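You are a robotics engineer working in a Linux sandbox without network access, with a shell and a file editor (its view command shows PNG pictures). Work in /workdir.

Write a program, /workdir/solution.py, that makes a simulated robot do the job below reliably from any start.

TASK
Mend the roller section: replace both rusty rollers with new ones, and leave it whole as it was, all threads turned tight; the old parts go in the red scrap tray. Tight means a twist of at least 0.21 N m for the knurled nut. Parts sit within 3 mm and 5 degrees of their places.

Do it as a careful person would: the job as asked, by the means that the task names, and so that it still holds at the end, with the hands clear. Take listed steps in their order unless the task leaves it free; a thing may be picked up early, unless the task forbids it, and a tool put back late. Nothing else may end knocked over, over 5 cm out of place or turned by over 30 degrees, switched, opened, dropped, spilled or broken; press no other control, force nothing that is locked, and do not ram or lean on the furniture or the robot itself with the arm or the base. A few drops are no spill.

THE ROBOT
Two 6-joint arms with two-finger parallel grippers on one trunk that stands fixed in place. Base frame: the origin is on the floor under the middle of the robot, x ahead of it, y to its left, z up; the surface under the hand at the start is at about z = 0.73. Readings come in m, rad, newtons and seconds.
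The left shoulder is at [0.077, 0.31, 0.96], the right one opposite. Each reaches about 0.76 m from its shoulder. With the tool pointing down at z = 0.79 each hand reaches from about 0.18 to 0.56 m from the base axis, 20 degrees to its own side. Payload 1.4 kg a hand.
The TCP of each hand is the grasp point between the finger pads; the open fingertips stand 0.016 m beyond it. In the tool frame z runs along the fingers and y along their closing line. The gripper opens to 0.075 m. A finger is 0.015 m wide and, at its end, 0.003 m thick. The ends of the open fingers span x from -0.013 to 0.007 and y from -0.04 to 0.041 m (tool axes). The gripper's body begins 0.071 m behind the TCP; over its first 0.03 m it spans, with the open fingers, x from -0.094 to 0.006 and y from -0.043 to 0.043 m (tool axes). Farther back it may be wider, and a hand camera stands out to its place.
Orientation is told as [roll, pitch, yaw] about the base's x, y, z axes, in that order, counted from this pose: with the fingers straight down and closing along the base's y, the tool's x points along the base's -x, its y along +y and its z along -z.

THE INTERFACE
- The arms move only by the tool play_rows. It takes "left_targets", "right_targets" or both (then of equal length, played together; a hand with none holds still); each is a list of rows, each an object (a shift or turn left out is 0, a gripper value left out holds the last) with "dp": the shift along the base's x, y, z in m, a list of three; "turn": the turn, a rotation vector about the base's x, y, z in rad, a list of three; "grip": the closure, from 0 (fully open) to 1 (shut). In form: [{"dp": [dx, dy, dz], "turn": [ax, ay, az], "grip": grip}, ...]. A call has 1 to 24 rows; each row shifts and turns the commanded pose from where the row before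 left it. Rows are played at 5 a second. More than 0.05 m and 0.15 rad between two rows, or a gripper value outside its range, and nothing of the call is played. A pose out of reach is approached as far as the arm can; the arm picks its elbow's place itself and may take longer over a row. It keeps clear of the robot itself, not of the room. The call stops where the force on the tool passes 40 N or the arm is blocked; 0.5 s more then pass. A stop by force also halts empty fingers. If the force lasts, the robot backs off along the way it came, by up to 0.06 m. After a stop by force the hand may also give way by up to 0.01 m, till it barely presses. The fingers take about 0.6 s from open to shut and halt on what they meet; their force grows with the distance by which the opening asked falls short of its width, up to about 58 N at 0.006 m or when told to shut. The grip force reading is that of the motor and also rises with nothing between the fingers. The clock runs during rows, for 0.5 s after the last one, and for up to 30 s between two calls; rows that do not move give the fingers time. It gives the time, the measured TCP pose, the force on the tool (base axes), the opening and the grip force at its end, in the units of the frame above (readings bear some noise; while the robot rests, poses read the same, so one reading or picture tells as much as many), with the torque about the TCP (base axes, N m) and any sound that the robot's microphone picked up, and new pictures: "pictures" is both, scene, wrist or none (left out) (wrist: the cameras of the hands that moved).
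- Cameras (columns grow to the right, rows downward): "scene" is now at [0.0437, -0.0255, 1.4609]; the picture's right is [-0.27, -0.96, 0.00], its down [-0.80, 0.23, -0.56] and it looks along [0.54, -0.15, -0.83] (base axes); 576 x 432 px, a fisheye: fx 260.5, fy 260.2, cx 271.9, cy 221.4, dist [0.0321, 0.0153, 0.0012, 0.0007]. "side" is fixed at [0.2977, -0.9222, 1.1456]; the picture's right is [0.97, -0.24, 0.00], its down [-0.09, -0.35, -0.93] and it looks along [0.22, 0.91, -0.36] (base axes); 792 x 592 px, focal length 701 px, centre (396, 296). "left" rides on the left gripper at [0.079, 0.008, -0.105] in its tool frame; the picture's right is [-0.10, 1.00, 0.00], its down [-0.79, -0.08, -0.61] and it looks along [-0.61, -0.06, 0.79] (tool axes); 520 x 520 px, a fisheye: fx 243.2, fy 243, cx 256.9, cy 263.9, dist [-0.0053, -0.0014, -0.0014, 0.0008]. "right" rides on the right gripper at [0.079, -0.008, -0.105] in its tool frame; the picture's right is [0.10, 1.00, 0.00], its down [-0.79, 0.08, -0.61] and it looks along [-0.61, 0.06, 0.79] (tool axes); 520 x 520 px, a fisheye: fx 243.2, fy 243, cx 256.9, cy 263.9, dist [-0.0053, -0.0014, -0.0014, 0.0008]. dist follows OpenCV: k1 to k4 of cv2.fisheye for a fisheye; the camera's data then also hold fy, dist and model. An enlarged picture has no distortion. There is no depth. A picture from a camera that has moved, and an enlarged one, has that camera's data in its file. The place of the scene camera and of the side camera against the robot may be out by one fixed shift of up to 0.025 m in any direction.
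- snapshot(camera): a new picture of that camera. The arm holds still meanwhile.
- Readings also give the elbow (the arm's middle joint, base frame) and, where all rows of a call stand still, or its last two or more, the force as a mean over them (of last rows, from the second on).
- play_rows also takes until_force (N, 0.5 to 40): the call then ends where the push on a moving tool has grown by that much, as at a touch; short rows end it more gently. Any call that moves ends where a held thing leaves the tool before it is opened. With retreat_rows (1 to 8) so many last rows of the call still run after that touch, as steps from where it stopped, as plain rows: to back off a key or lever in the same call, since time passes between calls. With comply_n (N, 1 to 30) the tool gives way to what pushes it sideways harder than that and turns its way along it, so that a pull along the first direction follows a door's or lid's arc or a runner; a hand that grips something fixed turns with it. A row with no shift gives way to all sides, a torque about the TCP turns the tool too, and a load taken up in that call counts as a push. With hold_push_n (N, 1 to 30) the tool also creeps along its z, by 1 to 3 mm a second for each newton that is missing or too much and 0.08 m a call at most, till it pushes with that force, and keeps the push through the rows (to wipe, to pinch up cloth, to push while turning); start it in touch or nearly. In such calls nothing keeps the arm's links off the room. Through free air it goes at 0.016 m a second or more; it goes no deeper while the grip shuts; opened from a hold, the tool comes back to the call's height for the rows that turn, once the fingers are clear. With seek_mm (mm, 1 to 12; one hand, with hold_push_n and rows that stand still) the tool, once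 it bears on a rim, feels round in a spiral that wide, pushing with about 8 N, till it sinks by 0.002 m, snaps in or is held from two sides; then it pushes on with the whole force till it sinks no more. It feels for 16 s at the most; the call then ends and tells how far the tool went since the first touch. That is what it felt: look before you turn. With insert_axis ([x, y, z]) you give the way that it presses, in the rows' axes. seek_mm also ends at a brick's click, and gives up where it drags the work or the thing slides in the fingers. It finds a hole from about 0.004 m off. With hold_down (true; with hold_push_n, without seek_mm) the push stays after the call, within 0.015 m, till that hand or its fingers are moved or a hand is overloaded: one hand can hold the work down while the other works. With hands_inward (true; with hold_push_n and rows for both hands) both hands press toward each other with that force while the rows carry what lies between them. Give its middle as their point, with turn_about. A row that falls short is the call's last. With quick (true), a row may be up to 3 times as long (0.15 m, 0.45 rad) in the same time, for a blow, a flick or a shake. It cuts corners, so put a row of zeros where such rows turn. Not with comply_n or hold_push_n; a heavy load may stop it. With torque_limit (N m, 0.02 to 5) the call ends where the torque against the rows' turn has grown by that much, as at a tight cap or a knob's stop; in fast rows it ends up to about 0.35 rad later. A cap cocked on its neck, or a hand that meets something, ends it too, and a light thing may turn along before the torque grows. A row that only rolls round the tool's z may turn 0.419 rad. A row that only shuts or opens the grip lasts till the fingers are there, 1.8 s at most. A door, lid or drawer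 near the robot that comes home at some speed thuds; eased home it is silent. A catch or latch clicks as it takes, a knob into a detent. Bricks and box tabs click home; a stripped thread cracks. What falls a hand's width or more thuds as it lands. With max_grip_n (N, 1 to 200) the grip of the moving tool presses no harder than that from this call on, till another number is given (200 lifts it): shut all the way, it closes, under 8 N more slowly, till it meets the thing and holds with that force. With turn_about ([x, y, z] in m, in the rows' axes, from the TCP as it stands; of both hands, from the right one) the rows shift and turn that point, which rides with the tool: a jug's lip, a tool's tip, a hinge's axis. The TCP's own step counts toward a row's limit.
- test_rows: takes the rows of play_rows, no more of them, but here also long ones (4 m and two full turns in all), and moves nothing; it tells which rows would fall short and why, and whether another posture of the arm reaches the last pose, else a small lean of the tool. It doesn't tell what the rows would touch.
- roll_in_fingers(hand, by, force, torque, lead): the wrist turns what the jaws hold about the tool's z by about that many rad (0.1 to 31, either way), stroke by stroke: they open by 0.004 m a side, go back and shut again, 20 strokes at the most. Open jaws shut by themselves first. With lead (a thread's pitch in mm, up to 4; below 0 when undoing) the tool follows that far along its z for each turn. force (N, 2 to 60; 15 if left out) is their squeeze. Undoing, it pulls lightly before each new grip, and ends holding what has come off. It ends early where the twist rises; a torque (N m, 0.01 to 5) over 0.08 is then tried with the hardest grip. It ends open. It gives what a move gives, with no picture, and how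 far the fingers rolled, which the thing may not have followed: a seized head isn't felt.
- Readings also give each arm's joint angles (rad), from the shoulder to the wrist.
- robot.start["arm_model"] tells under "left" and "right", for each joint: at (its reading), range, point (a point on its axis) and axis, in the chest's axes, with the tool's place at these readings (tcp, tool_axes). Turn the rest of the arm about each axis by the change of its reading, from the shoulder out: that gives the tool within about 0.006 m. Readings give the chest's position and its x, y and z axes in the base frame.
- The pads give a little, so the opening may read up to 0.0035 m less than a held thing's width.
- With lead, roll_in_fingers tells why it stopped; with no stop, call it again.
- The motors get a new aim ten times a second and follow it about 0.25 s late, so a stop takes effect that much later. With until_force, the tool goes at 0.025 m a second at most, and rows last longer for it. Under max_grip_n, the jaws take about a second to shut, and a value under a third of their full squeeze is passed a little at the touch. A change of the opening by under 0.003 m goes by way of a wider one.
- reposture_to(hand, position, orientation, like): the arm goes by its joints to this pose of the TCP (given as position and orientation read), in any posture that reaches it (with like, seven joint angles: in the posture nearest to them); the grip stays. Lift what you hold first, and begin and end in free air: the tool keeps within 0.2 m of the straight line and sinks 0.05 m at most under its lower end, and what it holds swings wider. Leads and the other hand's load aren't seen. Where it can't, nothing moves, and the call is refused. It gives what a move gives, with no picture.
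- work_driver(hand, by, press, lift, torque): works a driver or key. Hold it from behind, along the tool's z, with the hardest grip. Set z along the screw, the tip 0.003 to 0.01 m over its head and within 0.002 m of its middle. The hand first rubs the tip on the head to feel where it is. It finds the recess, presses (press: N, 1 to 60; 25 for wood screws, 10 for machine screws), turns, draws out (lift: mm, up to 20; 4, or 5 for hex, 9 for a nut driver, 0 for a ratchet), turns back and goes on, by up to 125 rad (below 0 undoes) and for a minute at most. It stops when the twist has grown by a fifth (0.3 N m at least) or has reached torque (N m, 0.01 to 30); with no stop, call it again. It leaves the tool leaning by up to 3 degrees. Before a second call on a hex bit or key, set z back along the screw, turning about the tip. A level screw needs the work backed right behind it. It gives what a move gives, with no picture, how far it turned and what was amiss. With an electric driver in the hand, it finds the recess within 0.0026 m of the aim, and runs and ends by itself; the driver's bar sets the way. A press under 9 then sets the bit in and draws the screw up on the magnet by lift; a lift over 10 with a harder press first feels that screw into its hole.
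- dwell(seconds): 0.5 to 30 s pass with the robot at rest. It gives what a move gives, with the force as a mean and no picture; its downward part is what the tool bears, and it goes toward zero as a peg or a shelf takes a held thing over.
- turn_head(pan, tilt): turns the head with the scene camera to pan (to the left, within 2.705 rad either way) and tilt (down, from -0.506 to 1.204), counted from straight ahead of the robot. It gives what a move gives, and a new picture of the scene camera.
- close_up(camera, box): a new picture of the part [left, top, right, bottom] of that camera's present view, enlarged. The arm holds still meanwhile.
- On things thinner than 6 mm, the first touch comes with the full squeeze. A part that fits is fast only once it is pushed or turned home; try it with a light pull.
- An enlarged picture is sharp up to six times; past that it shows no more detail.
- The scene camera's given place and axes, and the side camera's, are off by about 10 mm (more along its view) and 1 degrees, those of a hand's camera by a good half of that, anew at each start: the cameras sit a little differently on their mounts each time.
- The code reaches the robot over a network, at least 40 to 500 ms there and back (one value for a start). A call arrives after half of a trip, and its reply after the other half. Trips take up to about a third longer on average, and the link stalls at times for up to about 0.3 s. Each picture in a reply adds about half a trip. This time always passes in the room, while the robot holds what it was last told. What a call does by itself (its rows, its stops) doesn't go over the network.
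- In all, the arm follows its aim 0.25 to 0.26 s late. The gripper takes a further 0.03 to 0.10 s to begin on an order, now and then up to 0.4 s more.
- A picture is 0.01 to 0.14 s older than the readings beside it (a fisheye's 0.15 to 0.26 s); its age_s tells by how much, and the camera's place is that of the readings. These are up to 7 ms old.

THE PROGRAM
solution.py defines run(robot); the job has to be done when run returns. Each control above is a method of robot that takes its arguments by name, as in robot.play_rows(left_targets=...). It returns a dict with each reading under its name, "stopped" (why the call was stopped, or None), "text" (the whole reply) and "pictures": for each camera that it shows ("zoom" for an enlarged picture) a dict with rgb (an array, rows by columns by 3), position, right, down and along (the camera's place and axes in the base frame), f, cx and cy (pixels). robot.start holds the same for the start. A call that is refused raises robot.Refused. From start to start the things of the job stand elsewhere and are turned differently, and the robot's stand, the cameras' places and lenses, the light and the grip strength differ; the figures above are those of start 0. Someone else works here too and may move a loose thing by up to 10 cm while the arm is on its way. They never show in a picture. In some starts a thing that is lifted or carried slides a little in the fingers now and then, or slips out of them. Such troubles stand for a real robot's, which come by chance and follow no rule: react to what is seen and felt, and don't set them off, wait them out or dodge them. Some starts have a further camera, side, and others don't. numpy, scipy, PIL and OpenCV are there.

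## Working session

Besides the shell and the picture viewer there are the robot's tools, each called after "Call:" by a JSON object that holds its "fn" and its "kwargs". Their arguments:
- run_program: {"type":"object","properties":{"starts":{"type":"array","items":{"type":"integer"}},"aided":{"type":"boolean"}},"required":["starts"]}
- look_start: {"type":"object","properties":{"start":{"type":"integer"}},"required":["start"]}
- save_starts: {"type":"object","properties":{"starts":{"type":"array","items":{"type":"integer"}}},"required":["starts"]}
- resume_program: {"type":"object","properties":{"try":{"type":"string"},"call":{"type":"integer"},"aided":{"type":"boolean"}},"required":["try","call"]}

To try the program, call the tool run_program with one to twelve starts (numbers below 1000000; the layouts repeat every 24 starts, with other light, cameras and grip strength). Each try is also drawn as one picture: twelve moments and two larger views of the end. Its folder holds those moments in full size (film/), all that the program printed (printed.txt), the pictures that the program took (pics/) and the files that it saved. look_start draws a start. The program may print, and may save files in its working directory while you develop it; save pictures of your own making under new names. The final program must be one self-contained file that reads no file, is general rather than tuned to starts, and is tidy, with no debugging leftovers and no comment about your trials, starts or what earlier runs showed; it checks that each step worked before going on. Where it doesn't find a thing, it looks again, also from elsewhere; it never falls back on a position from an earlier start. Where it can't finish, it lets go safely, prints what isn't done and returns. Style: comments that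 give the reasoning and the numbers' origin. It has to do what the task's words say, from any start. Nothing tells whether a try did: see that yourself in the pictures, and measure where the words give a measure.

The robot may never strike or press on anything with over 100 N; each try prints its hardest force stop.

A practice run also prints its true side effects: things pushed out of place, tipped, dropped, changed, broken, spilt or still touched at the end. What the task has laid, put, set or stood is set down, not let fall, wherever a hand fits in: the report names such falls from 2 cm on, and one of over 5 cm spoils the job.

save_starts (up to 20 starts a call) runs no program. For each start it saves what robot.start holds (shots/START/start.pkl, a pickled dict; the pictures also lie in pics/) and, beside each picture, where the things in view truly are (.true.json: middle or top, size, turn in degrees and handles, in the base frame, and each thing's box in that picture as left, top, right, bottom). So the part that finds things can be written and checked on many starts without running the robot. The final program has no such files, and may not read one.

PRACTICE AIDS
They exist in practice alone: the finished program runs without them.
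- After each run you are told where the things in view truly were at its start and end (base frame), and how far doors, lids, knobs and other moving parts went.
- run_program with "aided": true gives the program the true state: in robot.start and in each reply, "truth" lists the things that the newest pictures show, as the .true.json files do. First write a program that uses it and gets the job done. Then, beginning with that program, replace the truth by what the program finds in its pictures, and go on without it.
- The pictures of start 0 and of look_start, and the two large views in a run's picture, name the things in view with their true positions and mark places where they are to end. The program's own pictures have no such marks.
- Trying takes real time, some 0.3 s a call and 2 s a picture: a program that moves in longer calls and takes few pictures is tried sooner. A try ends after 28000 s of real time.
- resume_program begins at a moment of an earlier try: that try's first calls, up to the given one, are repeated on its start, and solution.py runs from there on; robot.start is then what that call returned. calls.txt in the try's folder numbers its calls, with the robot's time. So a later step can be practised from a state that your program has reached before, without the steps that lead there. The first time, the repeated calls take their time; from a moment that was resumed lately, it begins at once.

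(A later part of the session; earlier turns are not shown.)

```bash
cd /workdir; cat src/p15_parts.py src/p17_grip.py; cat dev/e11.py; cat dev/mk.sh
```

```text
# Sizes in m, measured in enlarged pictures of the hand cameras. The section's own axes are u along the rollers
# and away from the robot, v along the bars and z up from the table. A bar or roller lies along its own x.
TABLE_Z = 0.73
RAIL_U = 0.093
RAIL_TOP = 0.05
SLOT_V = (-0.105, -0.035, 0.035, 0.105)
AXLE_Z = 0.044
PIN_V = 0.145
PIN_TOP = 0.06
STUD_TOP = 0.08
BAR_HEIGHT = 0.018
KNOB_Z = 0.014
ROLLER_SEATS = [pose((0, v, AXLE_Z)) for v in SLOT_V]
BAR_SEATS = [pose((u, 0, RAIL_TOP + BAR_HEIGHT / 2), rot(Z * np.pi / 2)) for u in (-RAIL_U, RAIL_U)]
NUT_SEATS = [pose((u, 0, RAIL_TOP + BAR_HEIGHT + KNOB_Z)) for u in (-RAIL_U, RAIL_U)]


def frame_solids():
    """The rails' tops shine, while their upright faces mirror the table and show no edge against it."""
    solids = [box((-0.085, 0.085), (side * 0.1215, side * 0.16), (0, 0.004), STEEL) for side in (-1, 1)]
    cuts = [-0.16] + [v + side * 0.007 for v in SLOT_V for side in (-1, 1)] + [0.16]
    for u in (-RAIL_U, RAIL_U):
        us = u - 0.008, u + 0.008
        solids.append(box(us, (-0.16, 0.16), (0, RAIL_TOP - 0.0003), MIRROR, False))
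        solids += [box(us, vs, (RAIL_TOP - 0.0003, RAIL_TOP), STEEL) for vs in zip(cuts[::2], cuts[1::2])]
        solids.append(Drum((u, 0, RAIL_TOP), (u, 0, STUD_TOP), 0.004, MIRROR, False))
        solids += [Drum((u, v, RAIL_TOP), (u, v, PIN_TOP), 0.003, MIRROR, False) for v in (-PIN_V, PIN_V)]
    return solids


def bar_solids():
    top = BAR_HEIGHT / 2
    return [box((-0.16, 0.16), (-0.008, 0.008), (-top, top), YELLOW)] + [
        Drum((x, 0, top - 0.001), (x, 0, top + 0.0001), radius, HOLE)
        for x, radius in ((-PIN_V, 0.0033), (0, 0.005), (PIN_V, 0.0033))]


def nut_solids():
    """The nut's origin is the middle of its knob; a brass collar lies under that."""
    return [Drum(-0.007 * Z, 0.007 * Z, 0.015, DARK), Drum(0.007 * Z, 0.0071 * Z, 0.015, SHEEN, False),
            Drum(-KNOB_Z * Z, -0.007 * Z, 0.0075, MIRROR, False)]


def roller_solids(rusty):
    return [Drum(-0.078 * X, 0.078 * X, 0.02, RUST if rusty else STEEL),
            Drum(-0.0825 * X, 0.0825 * X, 0.0195, DARK if rusty else BLUE), Drum(-0.1 * X, 0.1 * X, 0.005, STEEL)]


def tray_solids():
    walls = [box((side * 0.119, side * 0.123), (-0.078, 0.078), (0, 0.045), RED) for side in (-1, 1)]
    walls += [box((-0.123, 0.123), (side * 0.074, side * 0.078), (0, 0.045), RED) for side in (-1, 1)]
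    return walls + [box((-0.123, 0.123), (-0.078, 0.078), (0, 0.003), RED, False)]


def cradle_solids():
    return [box((-0.07, 0.07), (-0.075, 0.075), (0, 0.018), DARK)]


def leaflet_solids():
    """An A3 sheet on a stand that leans back by 27 degrees; its origin is the middle of its front edge."""
    return [Block([(x, y, z) for x, z in ((0, 0), (0.135, 0.265), (0.19, 0)) for y in (-0.21, 0.21)], MIRROR, False)]


# A finger is a wedge with these cross sections in the tool frame: z, its two bounds in x, and its thickness.
FINGER = np.array([(0.016, -0.008, 0.0047, 0.0031), (-0.0135, -0.0293, 0.0063, 0.0071),
                   (-0.05, -0.0525, 0.0073, 0.0211)])
FULL_OPENING = 0.075
FULL_SQUEEZE = 200
ROOM = Body([box((-1, 2), (-2, 2), (TABLE_Z - 0.1, TABLE_Z), TABLE, False),
             box((-0.1, 0.17), (-0.45, 0.45), (0.8, 0.91), DARK, False)], np.eye(4))


def hand_solids(width):
    solids = [box((-0.096, 0.008), (-0.045 - width / 4, 0.045 + width / 4), (-0.2, -0.064), HAND, False)]
    for side in (-1, 1):
        solids.append(box((-0.06, 0.008), (side * width / 2, side * (width / 2 + 0.025)), (-0.064, -0.0502), HAND, False))
        for pair in zip(FINGER, FINGER[1:]):
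            solids.append(Block([(x, side * (width / 2 + y), z) for z, x0, x1, thick in pair
                                 for x in (x0, x1) for y in (0.0004, thick)], HAND))
    return solids


def hand_balls(width):
    """Balls that fill the fingers, the gripper's body, the wrist and the camera on its stalk. A finger counts as
    the whole wedge from its tip to its carriage, whose far corner is at x = -0.092, z = -0.068."""
    balls = []
    for z in (0.0145, 0.009, 0.002, -0.006, -0.015, -0.026, -0.038, -0.05, -0.062):
        x0, x1, r = -0.0085 + 0.99 * (z - 0.016), 0.005 - 0.03 * (z - 0.016), 0.00155 - 0.135 * (z - 0.016)
        balls += [(x, side * (width / 2 + r), z, r) for side in (-1, 1) for x in np.linspace(x0 + r, x1 - r, 4)]
    balls += [(x, y, -0.086, 0.017) for x in np.linspace(-0.079, -0.009, 3) for y in np.linspace(-0.036, 0.036, 3)]
    balls += [(-0.044, 0, z, 0.045) for z in (-0.12, -0.17, -0.23)]
    balls += [(0.083, 0, -0.111, 0.021), (0.055, 0, -0.118, 0.012), (0.025, 0, -0.122, 0.012)]
    return np.array(balls)


def hold(pitch, reach, offset=0.0, yaw=0.0):
    """The tool in a thing's axes. The fingertips pass the thing's x axis by `reach` at `offset` from its middle,
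    and the tool leans along that axis by `pitch` (degrees)."""
    # The pad's middle lies 3 mm beside the tool's axis.
    return pose(offset * X, tool_axes(*np.radians([yaw, pitch]))) @ pose((0.003, 0, reach - FINGER[0, 0]))


class Grip:
    """How a sort of thing is held: its `holds` and the turns that leave it `alike`, each with a cost, its `size`
    between the fingers and their `opening` around it, its weight (N), the `lift` that takes it clear of its
    seat, how far it may `slide` in the hand (m, degrees; tool axes), and balls that fill it. On the way into its
    seat it has to pass `ledges`: each has a height over the seat, meets the thing at some distance from its
    middle, leaves it some play (m along, m across, rad about the vertical), and may have a taper that centres it
    under some push (N)."""

    def __init__(self, solids, holds, alike, size, opening, weight, lift, slide, balls, ledges):
        poses, costs = (np.array(column) for column in zip(*holds))
        clear = clearance(poses, hand_balls(opening), [Body(solids, np.eye(4))]) > 0.004
        self.holds, self.costs = poses[clear], costs[clear]
        self.alike, self.alike_costs = (np.array(column) for column in zip(*alike))
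        self.size, self.opening, self.weight, self.lift, self.slide = size, opening, weight, lift, slide
        self.widths, self.balls, self.ledges = (size + 0.007, opening), np.array(balls), ledges
        self.span = np.max(self.balls[:, 0] + self.balls[:, 3])

    def fits(self, width):
        """Whether shut fingers at this width hold such a thing; the pads give, so it reads up to 3.5 mm too thin."""
        return -0.0045 < width - self.size < 0.004


# An upright hold in the middle is the surest; a leaning one, or one off the middle, only adds reach.
NUT_GRIP = Grip(nut_solids(), [(hold(lean, 0.007), (lean / 30) ** 2) for lean in (0, 10, 20, 28, 35, 42, 47)],
                [(turned(Z * a), 0) for a in np.radians(np.arange(0, 360, 15))],
                0.03, 0.052, 0.4, 0.016, ((0.003, 0, 0.002), (0, 3, 0)), [(0, 0, 0, 0.016)],
                [(0.0045, 0, (0.0011, 0.0011, 1), 0)])
# A bar lies flat between the pads, so a hand that leans across it rolls it, and then it binds on its stud and pins.
BAR_GRIP = Grip(bar_solids(),
                [(hold(pitch, reach - abs(pitch) / 8000, offset, yaw),
                  (pitch / 30) ** 2 + (offset / 0.028) ** 2 + (0.005 - reach) / 0.004)
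                 for pitch in (-28, -20, -12, 0, 12, 24, 32, 38, 44, 50) for reach in (0.002, 0.005)
                 for offset in (-0.07, 0, 0.07) for yaw in (0, 180)],
                [(turned(X * np.radians(roll)), 1.2 * abs(roll)) for roll in np.r_[-3.75:4:2.5, -25:26:2.5]],
                0.016, 0.036, 2.5, 0.042, ((0.006, 0, 0.003), (1, 4, 0)),
                [(x, 0, 0, 0.01) for x in np.linspace(-0.15, 0.15, 21)],
                [(STUD_TOP - RAIL_TOP, 0, (0.0014, 0.0014, 1), 5)])
ROLLER_GRIP = Grip(roller_solids(False),
                   [(hold(pitch, reach, offset), (pitch / 35) ** 2 + (offset / 0.04) ** 2 + (0.011 - reach) / 0.008)
                    for pitch in (-25, -12, 0, 15, 30, 40, 48) for reach in (0.0065, 0.011)
                    for offset in np.linspace(-0.066, 0.066, 7)],
                   [(turned(X * a) @ turned(Z * b), 0) for a in np.radians(np.arange(-36, 37, 12)) for b in (0, np.pi)],
                   0.04, 0.052, 3.6, 0.045, ((0.008, 0, 0.004), (0, 5, 0)),
                   [(x, 0, 0, 0.02) for x in np.linspace(-0.066, 0.066, 9)] + [(x, 0, 0, 0.006) for x in (-0.094, 0.094)],
                   [(0.025, 0.084, (0.0023, 0.01, 1), 0), (0.011, RAIL_U, (1, 0.003, 0.03), 0)])


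# fault injector: lets go of what is carried at random moments
class I: rng=None; step=None; count=0; on=True
@hook(Arm,'play')
def _(f,s,aims,width,quick):
    job=S.job
    if job is None or not s.held or width is not None or not I.on: return f(s,aims,width,quick)
    if I.rng is None: I.rng=np.random.default_rng(int(abs(job.frame.T[0,3])*1e7)); I.nuts=I.rng.random()<CFG.get('nuts',0.25)
    p=CFG.get('rate',200); p=(2.5/p if I.nuts else 0) if s.held.kind is NUT else (0 if I.nuts else 1/p)
    hit=np.flatnonzero(I.rng.random(len(aims))<p)
    if not len(hit) or I.step is s.held: return f(s,aims,width,quick)
    k=hit[0]; t=s.held; I.step=t
    f(s,aims[:k+1],None,quick); P('INJECT',t.kind.name,inF(t.T),'row',k,'of',len(aims))
    f(s,[aims[k]]*2,min(0.075,t.kind.grip.size+0.02),quick); job.write_off(s); s.sent=None
    raise Setback('injected slip')
CFG=json.load(open('/workdir/dev/cfg.json'))
_steps=Job.steps
def steps(s):
    for i,x in enumerate(_steps(s)):
        if i==7 and s.frame.T[0,3]>0.52 and abs(s.frame.T[1,3])<0.25 and CFG.get('far'): I.on=False; far_trials(s); return
        if i==17 and I.rng is not None and not I.nuts: return
        yield x
Job.steps=steps
def far_trials(job):
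    nut=job.all_of(NUT)[1]; bar=job.all_of(BAR)[1]; P('STEP 7 x')
    job.attempt(job.take_off, nut)
    arm=job.arms[0]; n='right'; bar.seated=False
    def tool(pitch,roll,up):
        best=None
        for yaw in (0,180):
            for s in (-1,1):
                T=raised(bar.home,up)@turned(X*np.radians(roll*s))@hold(pitch,0.003-pitch/8000,0,yaw); q=arm.cal.postures(T[None])[0]
                if best is None or arm.chain.room(q).min()>best[0]: best=arm.chain.room(q).min(),T,s
        return best
    def show(tag,T0):
        r=arm.reply; d=between(T0,arm.tool); return '%s x%.0f z%.1f w%.1f F%.0f,%.0f'%(tag,d[0]*1e3,d[2]*1e3,arm.width*1e3,r[n+'_contact_force'][0],r[n+'_contact_force'][2])
    trials=[(15,4,0),(15,0,5),(15,4,5),(25,4,5),(9,3,4),(25,8,0),(200,4,6),(40,6,6),(12,6,3)]
    trials=[trials[i] for i in np.random.default_rng(int(job.frame.T[0,3]*1e7)).permutation(len(trials))]
    for sq,bias,amp in trials:
        o=[]
        try:
            P('STEP 8 trial'); room,T,s=tool(44,18,0.001); arm.aim=T; out=job.frame.T[:3,0]
            job.go(arm,T@BACK,0.036); arm.carry(None); v=job.look(arm); bar.T=bar.home; job.locate(v,bar)
            arm.settle(T@BACK,0.004,0.03); arm.glide(T,0.04); arm.settle(T,0.0015,0.03)
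            o=[show('at',T)]; arm.press(sq); o.append(show('shut',T)); A=arm.tool; arm.carry(bar)
            h=0
            for stage in range(4):
                ps=[]
                for k in range(16):
                    h=min(h+0.001,0.05); ps.append(arm.cal.angles(pose(h*Z+out*1e-3*(bias+amp*(1,1,-1,-1)[k%4]))@A))
                arm.follow(ps,1,free=False); o.append(show('up',T))
                if arm.tool[2,3]-A[2,3]>0.034: break
            arm.rest(); arm.carry(bar); job.look(arm); tr=[t for t in S.truth if t['name']=='guide bar' and t['centre'][0]>0.6]
            P('TRIAL',sq,bias,amp,'room %.2f'%room,' | '.join(o),[(t['centre'][2],t['yaw'],t.get('tilt')) for t in tr])
            if arm.tool[2,3]-A[2,3]>0.03:
                bar.T=arm.tool@inv(A)@bar.home; arm.carry(bar); arm.glide(raised(A,0.045),0.03,free=False); arm.press(200); job.check_grasp(arm)
                P('STEP 9 seat'); job.attempt(job.seat,bar); bar.seated=False
            else:
                arm.carry(None); arm.glide(A,0.02,free=False,rest=2); arm.squeeze=200; arm.set_width(0.036); arm.glide(T@BACK,0.05)
        except Setback as e:
            P('TRIAL',sq,bias,amp,'FAIL',' | '.join(o)); arm.carry(None); bar.lost=False; job.recover()
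#!/bin/bash
# mk.sh 'json cfg' [extra files] : dev build ; mk.sh final : clean build
cd /workdir; parts=$(for p in p10_geom p20_fit p15_parts p17_grip p25_find p30_kin p40_arm p50_plan p55_nut p58_bench p60_job; do echo src/$p.py; done)
if [ "$1" = final ]; then cat src/p00_head.py $parts > solution.py; else echo "${1:-{\}}" > dev/cfg.json; shift; cat $parts dev/x_pick.py dev/x_tail.py "$@" | sed -e 's/^            if height < top - margin:$/            DAB(arm, thing, aim, drift, landed, height, ledge)\n&/' > solution.py; fi
python3 -c "compile(open('solution.py').read(),'s','exec')"; date
```

```bash
cd /workdir; cat src/p40_arm.py src/p55_nut.py
```

```text
class Calibration:
    """Where a hand and its camera truly are, given the motors' angles: a Kalman filter over the joints' offsets,
    their sag under gravity and their slack, the camera's seat on its mount, the arm's place against the work,
    and a small rest that holds only near the last posture seen."""

    OFFSET, SAG, SLACK, MOUNT, BASE, REST = (slice(6 * i, 6 * i + 6) for i in range(6))
    REST_SIZE = np.r_[[0.001] * 3, [0.002] * 3]

    def __init__(self, chain, mount):
        self.chain, self.mount = chain, mount
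        self.x = np.zeros(36)
        self.x[self.SLACK] = (0.0025, 0.0005, 0.0005, 0.001, 0.002, 0.0015)
        # Doubts in m and rad, sized so that the hand may be some millimetres and degrees off, as it is said to be.
        self.P = np.diag(np.r_[0.02, 0.02, 0.02, 0.03, 0.03, 0.03,
                               0, 0.002, 0.002, 0.008, 0.008, 0,
                               0.001, 0.0005, 0.0005, 0.001, 0.001, 0.001,
                               0.007, 0.005, 0.007, 0.006, 0.006, 0.008,
                               0.013, 0.013, 0.002, 0.003, 0.003, 0.013, self.REST_SIZE] ** 2)
        self.seen_at = chain.at
        self.load = 0.0

    def gravity(self, q):
        """Rough joint torques (N m) from the weights of the links and the load; only their run matters."""
        T, J, points = self.chain.forward(q)
        places = np.array([points[0], points[1:3].mean(0), points[2:4].mean(0), points[4], points[5],
                           apply(T, (-0.044, 0, -0.1))])
        weights = np.array([0, 14, 10, 4.5, 4, 7])[:, None]
        moment = np.cumsum((weights * places)[::-1], 0)[::-1] - np.cumsum(weights[::-1], 0)[::-1] * points
        return (np.cross(moment, -Z) * J[3:].T).sum(1) - self.load * J[2]

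    def fading(self, q):
        return np.exp(-np.linalg.norm(q - self.seen_at) / 0.8)

    def joint_error(self, q, side):
        return self.x[self.OFFSET] + self.x[self.SAG] * self.gravity(q) - self.x[self.SLACK] * side

    def base(self):
        return moved(np.eye(4), self.x[self.BASE], self.chain.base)

    def tool(self, q, side=0):
        """`side` tells for each joint which way (-1 to 1) its motor has taken up the slack."""
        T = self.base() @ self.chain.forward(q + self.joint_error(q, side))[0]
        return moved(T, self.x[self.REST] * self.fading(q))

    def postures(self, poses):
        """Motor angles for many true poses at once, good to some mrad."""
        return self.chain.backward(inv(self.base()) @ poses) - self.joint_error(self.seen_at, 0)

    def angles(self, T):
        """The motor angles, with the slack centred, that put the tool at the true pose T."""
        asked = T
        for _ in range(2):
            asked = T @ inv(self.tool(self.postures(asked[None])[0])) @ asked
        return self.postures(asked[None])[0]

    def camera_seat(self):
        return moved(self.mount, self.x[self.MOUNT])

    def slopes(self, q, side):
        """How the camera's twist about its own centre depends on the filter's state."""
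        T = self.tool(q, side)
        eye = apply(T, self.camera_seat()[:3, 3])

        def carried(pivot):
            A = np.eye(6)
            A[:3, 3:] = np.cross(np.eye(3), eye - pivot).T
            return A

        J = carried(T[:3, 3]) @ self.chain.forward(q)[1]
        return np.hstack([J, J * self.gravity(q), -J * side, np.kron(np.eye(2), T[:3, :3]),
                          carried(self.chain.base), carried(T[:3, 3])])

    def arrive(self, q):
        keep = np.ones(36)
        keep[self.REST] = self.fading(q)
        self.x, self.P = self.x * keep, self.P * np.outer(keep, keep)
        self.P[self.REST, self.REST] += np.diag(self.REST_SIZE ** 2) * (1.05 - keep[-1] ** 2)
        self.seen_at = q

    def doubt(self, q, side):
        H = self.slopes(q, side)
        return H @ self.P @ H.T

    def update(self, H, error, noise):
        gain = self.P @ H.T @ np.linalg.inv(H @ self.P @ H.T + noise)
        self.x = self.x + gain @ error
        self.P = self.P - gain @ H @ self.P
        self.P = (self.P + self.P.T) / 2


class Setback(Exception):
    """A step went wrong in a way that a new try may mend."""


def miss(A, B, span):
    """How far apart two poses put points that lie up to `span` from their origin."""
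    twist = between(A, B)
    return np.hypot(np.linalg.norm(twist[:3]), span * np.linalg.norm(twist[3:]))


def eased(path):
    """The way through these postures, with rows added where the heavy joints would start or stop so sharply that
    they overshoot and stick there. Their step may change by 0.012 rad from row to row."""
    steps = np.repeat(np.abs(np.diff(path, axis=0) * (1, 1, 0.5, 0, 0, 0)).max(1), 4)
    gone = np.cumsum(steps / 4) - steps / 8
    speed = np.sqrt(np.min(np.r_[0, steps, 0] ** 2 + 0.024 * np.abs(gone[:, None] - np.r_[0, gone, steps.sum() / 4]), 1))
    time = np.r_[0, np.cumsum(np.maximum(1, steps / (speed + 1e-9)) / 4)]
    marks = np.interp(np.linspace(0, time[-1], 1 + round(time[-1]))[1:], time, np.arange(len(time)) / 4)
    return list(np.column_stack([np.interp(marks, np.arange(len(path)), joint) for joint in np.transpose(path)]))


class Arm:
    """One arm, moved in true poses. Each joint follows its aim only once that leads by a dead band, and its link
    follows the motor only once the slack is taken up; both are added to the aim in the direction of travel."""

    # For each joint: a step too small to count as travel (rad), how much later than the big joints it follows (s),
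    # and its stiffness (N m per rad), taken from the lag under a known load.
    STILL = np.array([0.001, 0.002, 0.002, 0.003, 0.003, 0.003])
    LATE = np.array([0, 0, 0, 0.12, 0.12, 0.12])
    STIFFNESS = np.array([80, 80, 80, 10, 10, 10])
    # Dead bands toward smaller and toward larger angles, fitted to the lag in free air: rad without load, and rad
    # for each N m that the joint bears.
    BAND = np.array([[-7, -4.3, -11, -8, -11.5, -11.5], [6.7, 8.6, 9, 6, 11.5, 11.5]]) / 1000
    BAND_GROWTH = np.array([[0, -2.6, -0.4, -3.2, -16, 0], [0, 1.33, 0.4, 3.1, 16, 0]]) / 1000

    def __init__(self, robot, name):
        self.robot, self.name = robot, name
        start = robot.start
        self.chain = Chain(start["arm_model"][name], pose(start["chest position"], np.transpose(start["chest axes"])))
        self.q, self.side = self.chain.at, np.zeros(6)
        self.held, self.grasp, self.aim, self.shunned = None, None, None, []
        self.squeeze = FULL_SQUEEZE
        self.read(start)
        self.cal = Calibration(self.chain, inv(self.chain.forward(self.q)[0]) @ View(start["pictures"][name]).T)
        self.sent = self.chain.forward(self.q)[0]
        self.lead = self.BAND.copy()

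    def read(self, reply):
        self.reply = reply
        axes = Rotation.from_euler("xyz", reply[self.name + "_orientation"]).as_matrix() @ DOWN
        angles = np.array(reply[self.name + "_joint angles"])[self.chain.used]
        # The pose is read to more digits than the angles, so it is used to refine them.
        near, J, _ = self.chain.forward(angles)
        JW = J.T * np.array([1, 1, 1, 0.04, 0.04, 0.04])
        off = between(near, pose(reply[self.name + "_position"], axes))
        self.arrive(angles + np.linalg.solve(JW @ J + 0.001 * np.eye(6), JW @ off), self.q, self.side)
        self.width = reply[self.name + "_grip_width"]

    def arrive(self, q, start, side):
        """The motors are at q, where they went straight from `start` with their slack taken up to `side`."""
        self.q, self.side = q, np.clip(side + (q - start) / 0.003, -1, 1)
        if self.held:
            self.held.T = self.tool @ self.grasp

    @property
    def tool(self):
        return self.cal.tool(self.q, self.side)

    @property
    def posture(self):
        """Where the links are, as motor angles with the slack centred; an aim there keeps the arm as it is."""
        return self.q - np.abs(self.cal.x[Calibration.SLACK]) * self.side

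    def body(self):
        return Body(hand_solids(self.width), self.tool)

    def carry(self, thing):
        """From now on this thing, or none, moves with the hand."""
        self.held = thing
        self.grasp = None if thing is None else inv(self.tool) @ thing.T
        self.cal.load = 0.0 if thing is None else thing.kind.grip.weight

    def play(self, aims, width, quick):
        """Sends joint aims, one for each row, as steps of the tool's pose. The robot takes rows to four decimals,
        so it is the rounded steps that are added up to know its commanded pose."""
        if self.sent is None:
            self.resume()
        rows, longest = [], np.array([0.049, 0.148]) * (3 if quick else 1)
        for aim in aims:
            T = self.chain.forward(aim)[0]
            parts = 1 + int((np.linalg.norm(between(self.sent, T).reshape(2, 3), axis=1) / longest).max())
            for left in range(parts, 0, -1):
                step = (between(self.sent, T) / left).round(4)
                self.sent = moved(self.sent, step)
                rows.append({"dp": step[:3].tolist(), "turn": step[3:].tolist()})
                if width is not None:
                    rows[-1]["grip"] = float(1 - width / FULL_OPENING)
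        # The arm stops between calls, so a long way is cut early rather than near its end.
        for end in range(len(rows), 0, -24)[::-1]:
            targets = {self.name + "_targets": rows[max(0, end - 24):end]}
            self.read(self.robot.play_rows(**targets, quick=quick, max_grip_n=self.squeeze))
            if self.reply["stopped"] or any("out of reach" in key for key in self.reply):
                self.sent = None
                raise Setback(self.reply["stopped"] or f"the {self.name} arm fell short")

    def resume(self):
        """After rows were cut short, sets the commanded pose anew to where the arm is."""
        self.rest()
        q = np.clip(self.q + self.sag(self.q), *self.chain.limits)
        T, like = self.chain.forward(q)[0], np.zeros(7)
        like[self.chain.used] = q
        position, angles = T[:3, 3].round(4), Rotation.from_matrix(T[:3, :3] @ DOWN).as_euler("xyz").round(4)
        self.read(self.robot.reposture_to(hand=self.name, position=position.tolist(), orientation=angles.tolist(),
                                          like=like.tolist()))
        self.sent = pose(position, Rotation.from_euler("xyz", angles).as_matrix() @ DOWN)

    def rest(self):
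        """Waits for steady readings; they swing for a moment when the hand strains against something fixed."""
        for _ in range(4):
            before = self.tool
            self.read(self.robot.dwell(seconds=0.5))
            if miss(before, self.tool, 0.03) < 0.001:
                break

    def sag(self, q, push=0.0):
        """What the aims need to bear the load, less a downward push (N) that the tool is to give."""
        return (self.cal.load - push) * self.chain.forward(q)[1][2] / self.STIFFNESS

    def follow(self, postures, rest=3, width=None, free=True, push=0.0, quick=False):
        """Drags the links through postures, one for each row, and rests for some rows. In free air, how far the
        joints that moved to the last then trail their aims corrects their dead bands."""
        slack = np.abs(self.cal.x[Calibration.SLACK])
        aims, way = [], np.zeros(6)
        start, turned_at, side = self.q, self.q, self.side
        mark = before = self.posture
        postures = eased([before] + postures)
        for q in postures + postures[-1:] * rest:
            moving = np.abs(q - mark) > self.STILL
            turns = moving & (np.sign(q - mark) == -way)
            turned_at, side = np.where(turns, mark + slack * way, turned_at), np.where(turns, way, side)
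            way, mark = np.where(moving, np.sign(q - mark), way), np.where(moving, q, mark)
            low, high = self.lead + self.BAND_GROWTH * np.abs(self.cal.gravity(q))
            lead = (low + high) / 2 + way * (high - low) / 2
            aim = q + self.sag(q, push) + lead + way * slack + self.LATE * (q - before) / 0.2
            aims.append(np.clip(aim, *self.chain.limits))
            before = q
        self.play(aims, width, quick)
        self.arrive(self.q, turned_at, side)
        if free and rest > 2:
            off = aims[-1] - self.q - self.sag(self.q) - lead
            slid = (np.abs(postures[-1] - ([start] + postures)[-4:][0]) > 0.008) & (way != 0)
            self.lead[(way > 0).astype(int), np.arange(6)] += 0.3 * slid * np.clip(off, -0.01, 0.01)

    def line(self, A, B, speed):
        """Postures on the straight way from pose A to pose B, one for each row of 0.2 s."""
        twist = between(A, B)
        count = 1 + int(max(np.linalg.norm(twist[:3]) / (0.2 * speed), np.linalg.norm(twist[3:]) / 0.1))
        return [self.cal.angles(moved(A, twist * (i + 1) / count)) for i in range(count)]

    def glide(self, T, speed, **options):
        self.follow(self.line(self.tool, T, speed), **options)

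    def run_up(self, q):
        """A short way down to posture q on which every joint moves enough to slide evenly instead of jumping."""
        J = self.chain.forward(q)[1]
        back = np.linalg.solve(J.T @ J + 1e-4 * np.eye(6), J.T @ np.r_[0, 0, 0.008, 0, 0, 0])
        back[[0, 4, 5]] = 1e-6 * np.array([1, -np.sign(J[:3, 0] @ J[:3, 4]), 1])
        back = np.sign(back) * np.clip(np.abs(back), (0.009, 0.02, 0.02, 0.02, 0.02, 0.02), 0.05)
        return [q + share * back for share in (1, 1, 1, 2 / 3, 1 / 3, 0)]

    def settle(self, T, within, span, tries=3):
        """Comes down to T again and again until the tool is there."""
        for _ in range(tries):
            if miss(self.tool, T, span) < within:
                break
            self.follow(self.run_up(self.cal.angles(T)))

    def set_width(self, width, rest=2):
        """Moves the fingers while the aim is drawn back to where the arm is, so that nothing springs or presses."""
        self.follow([self.posture], rest, width, free=False)

    def press(self, squeeze):
        """Shuts the fingers with at most this force (N); with a limit they take a second longer."""
        self.squeeze = squeeze
        self.set_width(0.0, 2 if squeeze == FULL_SQUEEZE else 9)

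    def look(self):
        """A picture from this hand, placed where the camera is believed to be."""
        view = View(self.robot.snapshot(camera=self.name)["pictures"][self.name])
        self.place(view)
        return view

    def place(self, view):
        view.T = self.tool @ self.cal.camera_seat()
        if self.held:
            self.held.T = self.tool @ self.grasp

    def learn_mount(self, view):
        """The fingers show where the camera sits against them; False if they were not found."""
        view.T = self.cal.camera_seat()
        tips = np.array([0, 0, 0.005])
        motion, share, _ = fit(view, [Body(hand_solids(self.width), np.eye(4))], [], view.T[:3, 3], spread(0.006, 0.3))
        if share > 0.6:
            H = np.zeros((3, 36))
            H[:, Calibration.MOUNT] = np.hstack([np.eye(3), np.cross(np.eye(3), tips - view.T[:3, 3]).T])
            self.cal.update(H, apply(inv(motion), tips) - tips, np.diag([0.0005, 0.0003, 0.0005]) ** 2)
        self.place(view)
        return share > 0.6

    def learn_pose(self, view, known, others):
        """Corrects the calibration by the edges of bodies whose places are known; False if they were not found."""
        cal = self.cal
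        cal.arrive(self.q)
        self.place(view)
        loose = 4 * cal.doubt(self.q, self.side) + spread(0.0015, 0.4) ** 2
        motion, share, information = fit(view, known, [self.body(), *others], view.T[:3, 3], np.linalg.cholesky(loose))
        if share < 0.4:
            return False
        # The fit's own prior is taken out again, lest the filter count it as something seen.
        noise = np.linalg.inv(information + np.linalg.inv(spread(0.03, 10) ** 2))
        error = noise @ (information + np.linalg.inv(loose)) @ between(view.T, inv(motion) @ view.T)
        cal.update(cal.slopes(self.q, self.side), error, noise + spread(0.0001, 0.03) ** 2)
        self.place(view)
        return True


# The studs are M8 with the standard pitch; a nut is free once it has risen by 7.5 mm.
THREAD_PITCH = 0.00125
THREAD_TURNS = 6
# The twist grows by about 0.9 N m for each radian past the seat. The joints' friction adds up to 0.15 N m to its
# reading, so this reading leaves a good margin over the 0.21 N m asked for.
TIGHT_READING = 0.37


class Wrench:
    """Turns a nut about its stud, stroke by stroke, within a window of headings."""

    def __init__(self, arm, nut, grasp, window):
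        self.arm, self.nut, self.grasp = arm, nut, grasp
        self.first, self.last = window
        self.middle = np.mean(window)
        self.centre, self.turns = nut.home[:3, 3].copy(), 0.0
        self.gauge()

    def gauge(self):
        """Takes the number of turns that the nut is off its seat from its height."""
        self.turns = np.clip((self.nut.T[2, 3] - self.nut.home[2, 3]) / THREAD_PITCH, 0, THREAD_TURNS)

    def nut_at(self, angle, turns):
        return pose(self.centre + np.clip(turns, 0, THREAD_TURNS) * THREAD_PITCH * Z, rot(Z * angle))

    @property
    def angle(self):
        return self.middle + wrap(heading((self.arm.tool @ inv(self.grasp))[:3, 0]) - self.middle)

    def arc(self, end, pitched, sink=0.0):
        """Postures from here to a heading, which follow the thread if `pitched`. A leaning hand swings the whole
        arm, so it takes smaller steps."""
        start, step = self.angle, 0.36 / (1 + 2 * np.arccos(-self.grasp[2, 2]))
        poses = np.array([self.nut_at(a, self.turns + pitched * (a - start) / (2 * np.pi)) @ self.grasp
                          for a in np.linspace(start, end, 2 + int(abs(end - start) / step))])
        poses[1:, 2, 3] -= sink
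        return [self.arm.cal.angles(T) for T in poses]

    def swing(self, end):
        """Opens the fingers and takes them around the knob to a heading. The knob is 14 mm high and a pad 13 mm
        wide, so they must end up within 4 mm of their place."""
        postures = self.arc(end, False)
        self.arm.follow(postures[:1] * 2 + postures, 1, NUT_GRIP.opening, free=False, quick=True)
        self.arm.settle(self.nut_at(end, self.turns) @ self.grasp, 0.004, 0.0)

    def stroke(self, end, sink=0.0):
        """Grips the knob and turns the hand to a heading. A nut that is tight slips in the fingers."""
        start, postures = self.angle, self.arc(end, True, sink)
        wait = 3 if self.arm.width > NUT_GRIP.size + 0.003 else 0
        self.arm.follow([self.arm.posture] * wait + postures[1:], 2, 0.0, free=False, quick=True)
        self.turns += (self.angle - start) / (2 * np.pi)
        self.nut.T = self.nut_at(0, self.turns)
        if not NUT_GRIP.fits(self.arm.width):
            raise Setback("the fingers lost the nut")

    def comes_off(self):
        """A light pull: the soft arm gives 5 to 25 N if the nut stays. If it comes, the hand now carries it."""
        arm = self.arm
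        arm.rest()
        before = arm.tool
        for T in (raised(before, 0.022), before):
            arm.glide(T, 0.04, free=False, rest=1)
            arm.rest()
            if arm.tool[2, 3] - before[2, 3] > 0.006:
                self.nut.T, self.nut.seated = arm.tool @ inv(self.grasp), False
                arm.carry(self.nut)
                return True
        return False

    def undo(self):
        """Unscrews the nut. Near the thread's end the fingers open only after a pull has shown that it holds, and
        the strokes end in the middle of the window, where the arm is the least outstretched."""
        loose = THREAD_TURNS - 0.5
        while self.turns < 2 * THREAD_TURNS:
            self.swing(self.first)
            self.stroke(self.last if self.turns + (self.last - self.first) / (2 * np.pi) < loose else self.middle)
            if self.turns > loose and self.comes_off():
                return
        raise Setback("the nut does not come off")

    def twist(self):
        return self.arm.reply[self.arm.name + "_torque"][2]

    def do_up(self):
        """Runs the nut down, pressing a little at first so that it catches the thread. Its last turn goes in small
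        steps, since fingers that turn on around a tight knob soon roll off it."""
        while self.turns > -2:
            if self.turns > 1.1:
                self.stroke(max(self.first, self.angle - 2 * np.pi * (self.turns - 1)),
                            sink=0.004 * (self.turns > THREAD_TURNS - 1.2))
            while self.turns <= 1.1 and self.angle > self.first + 0.1:
                self.stroke(max(self.first, self.angle - 0.2))
                if self.twist() > TIGHT_READING:
                    self.arm.rest()
                    if self.twist() > TIGHT_READING:
                        return
            self.swing(self.last)
        raise Setback("the nut does not get tight")
```

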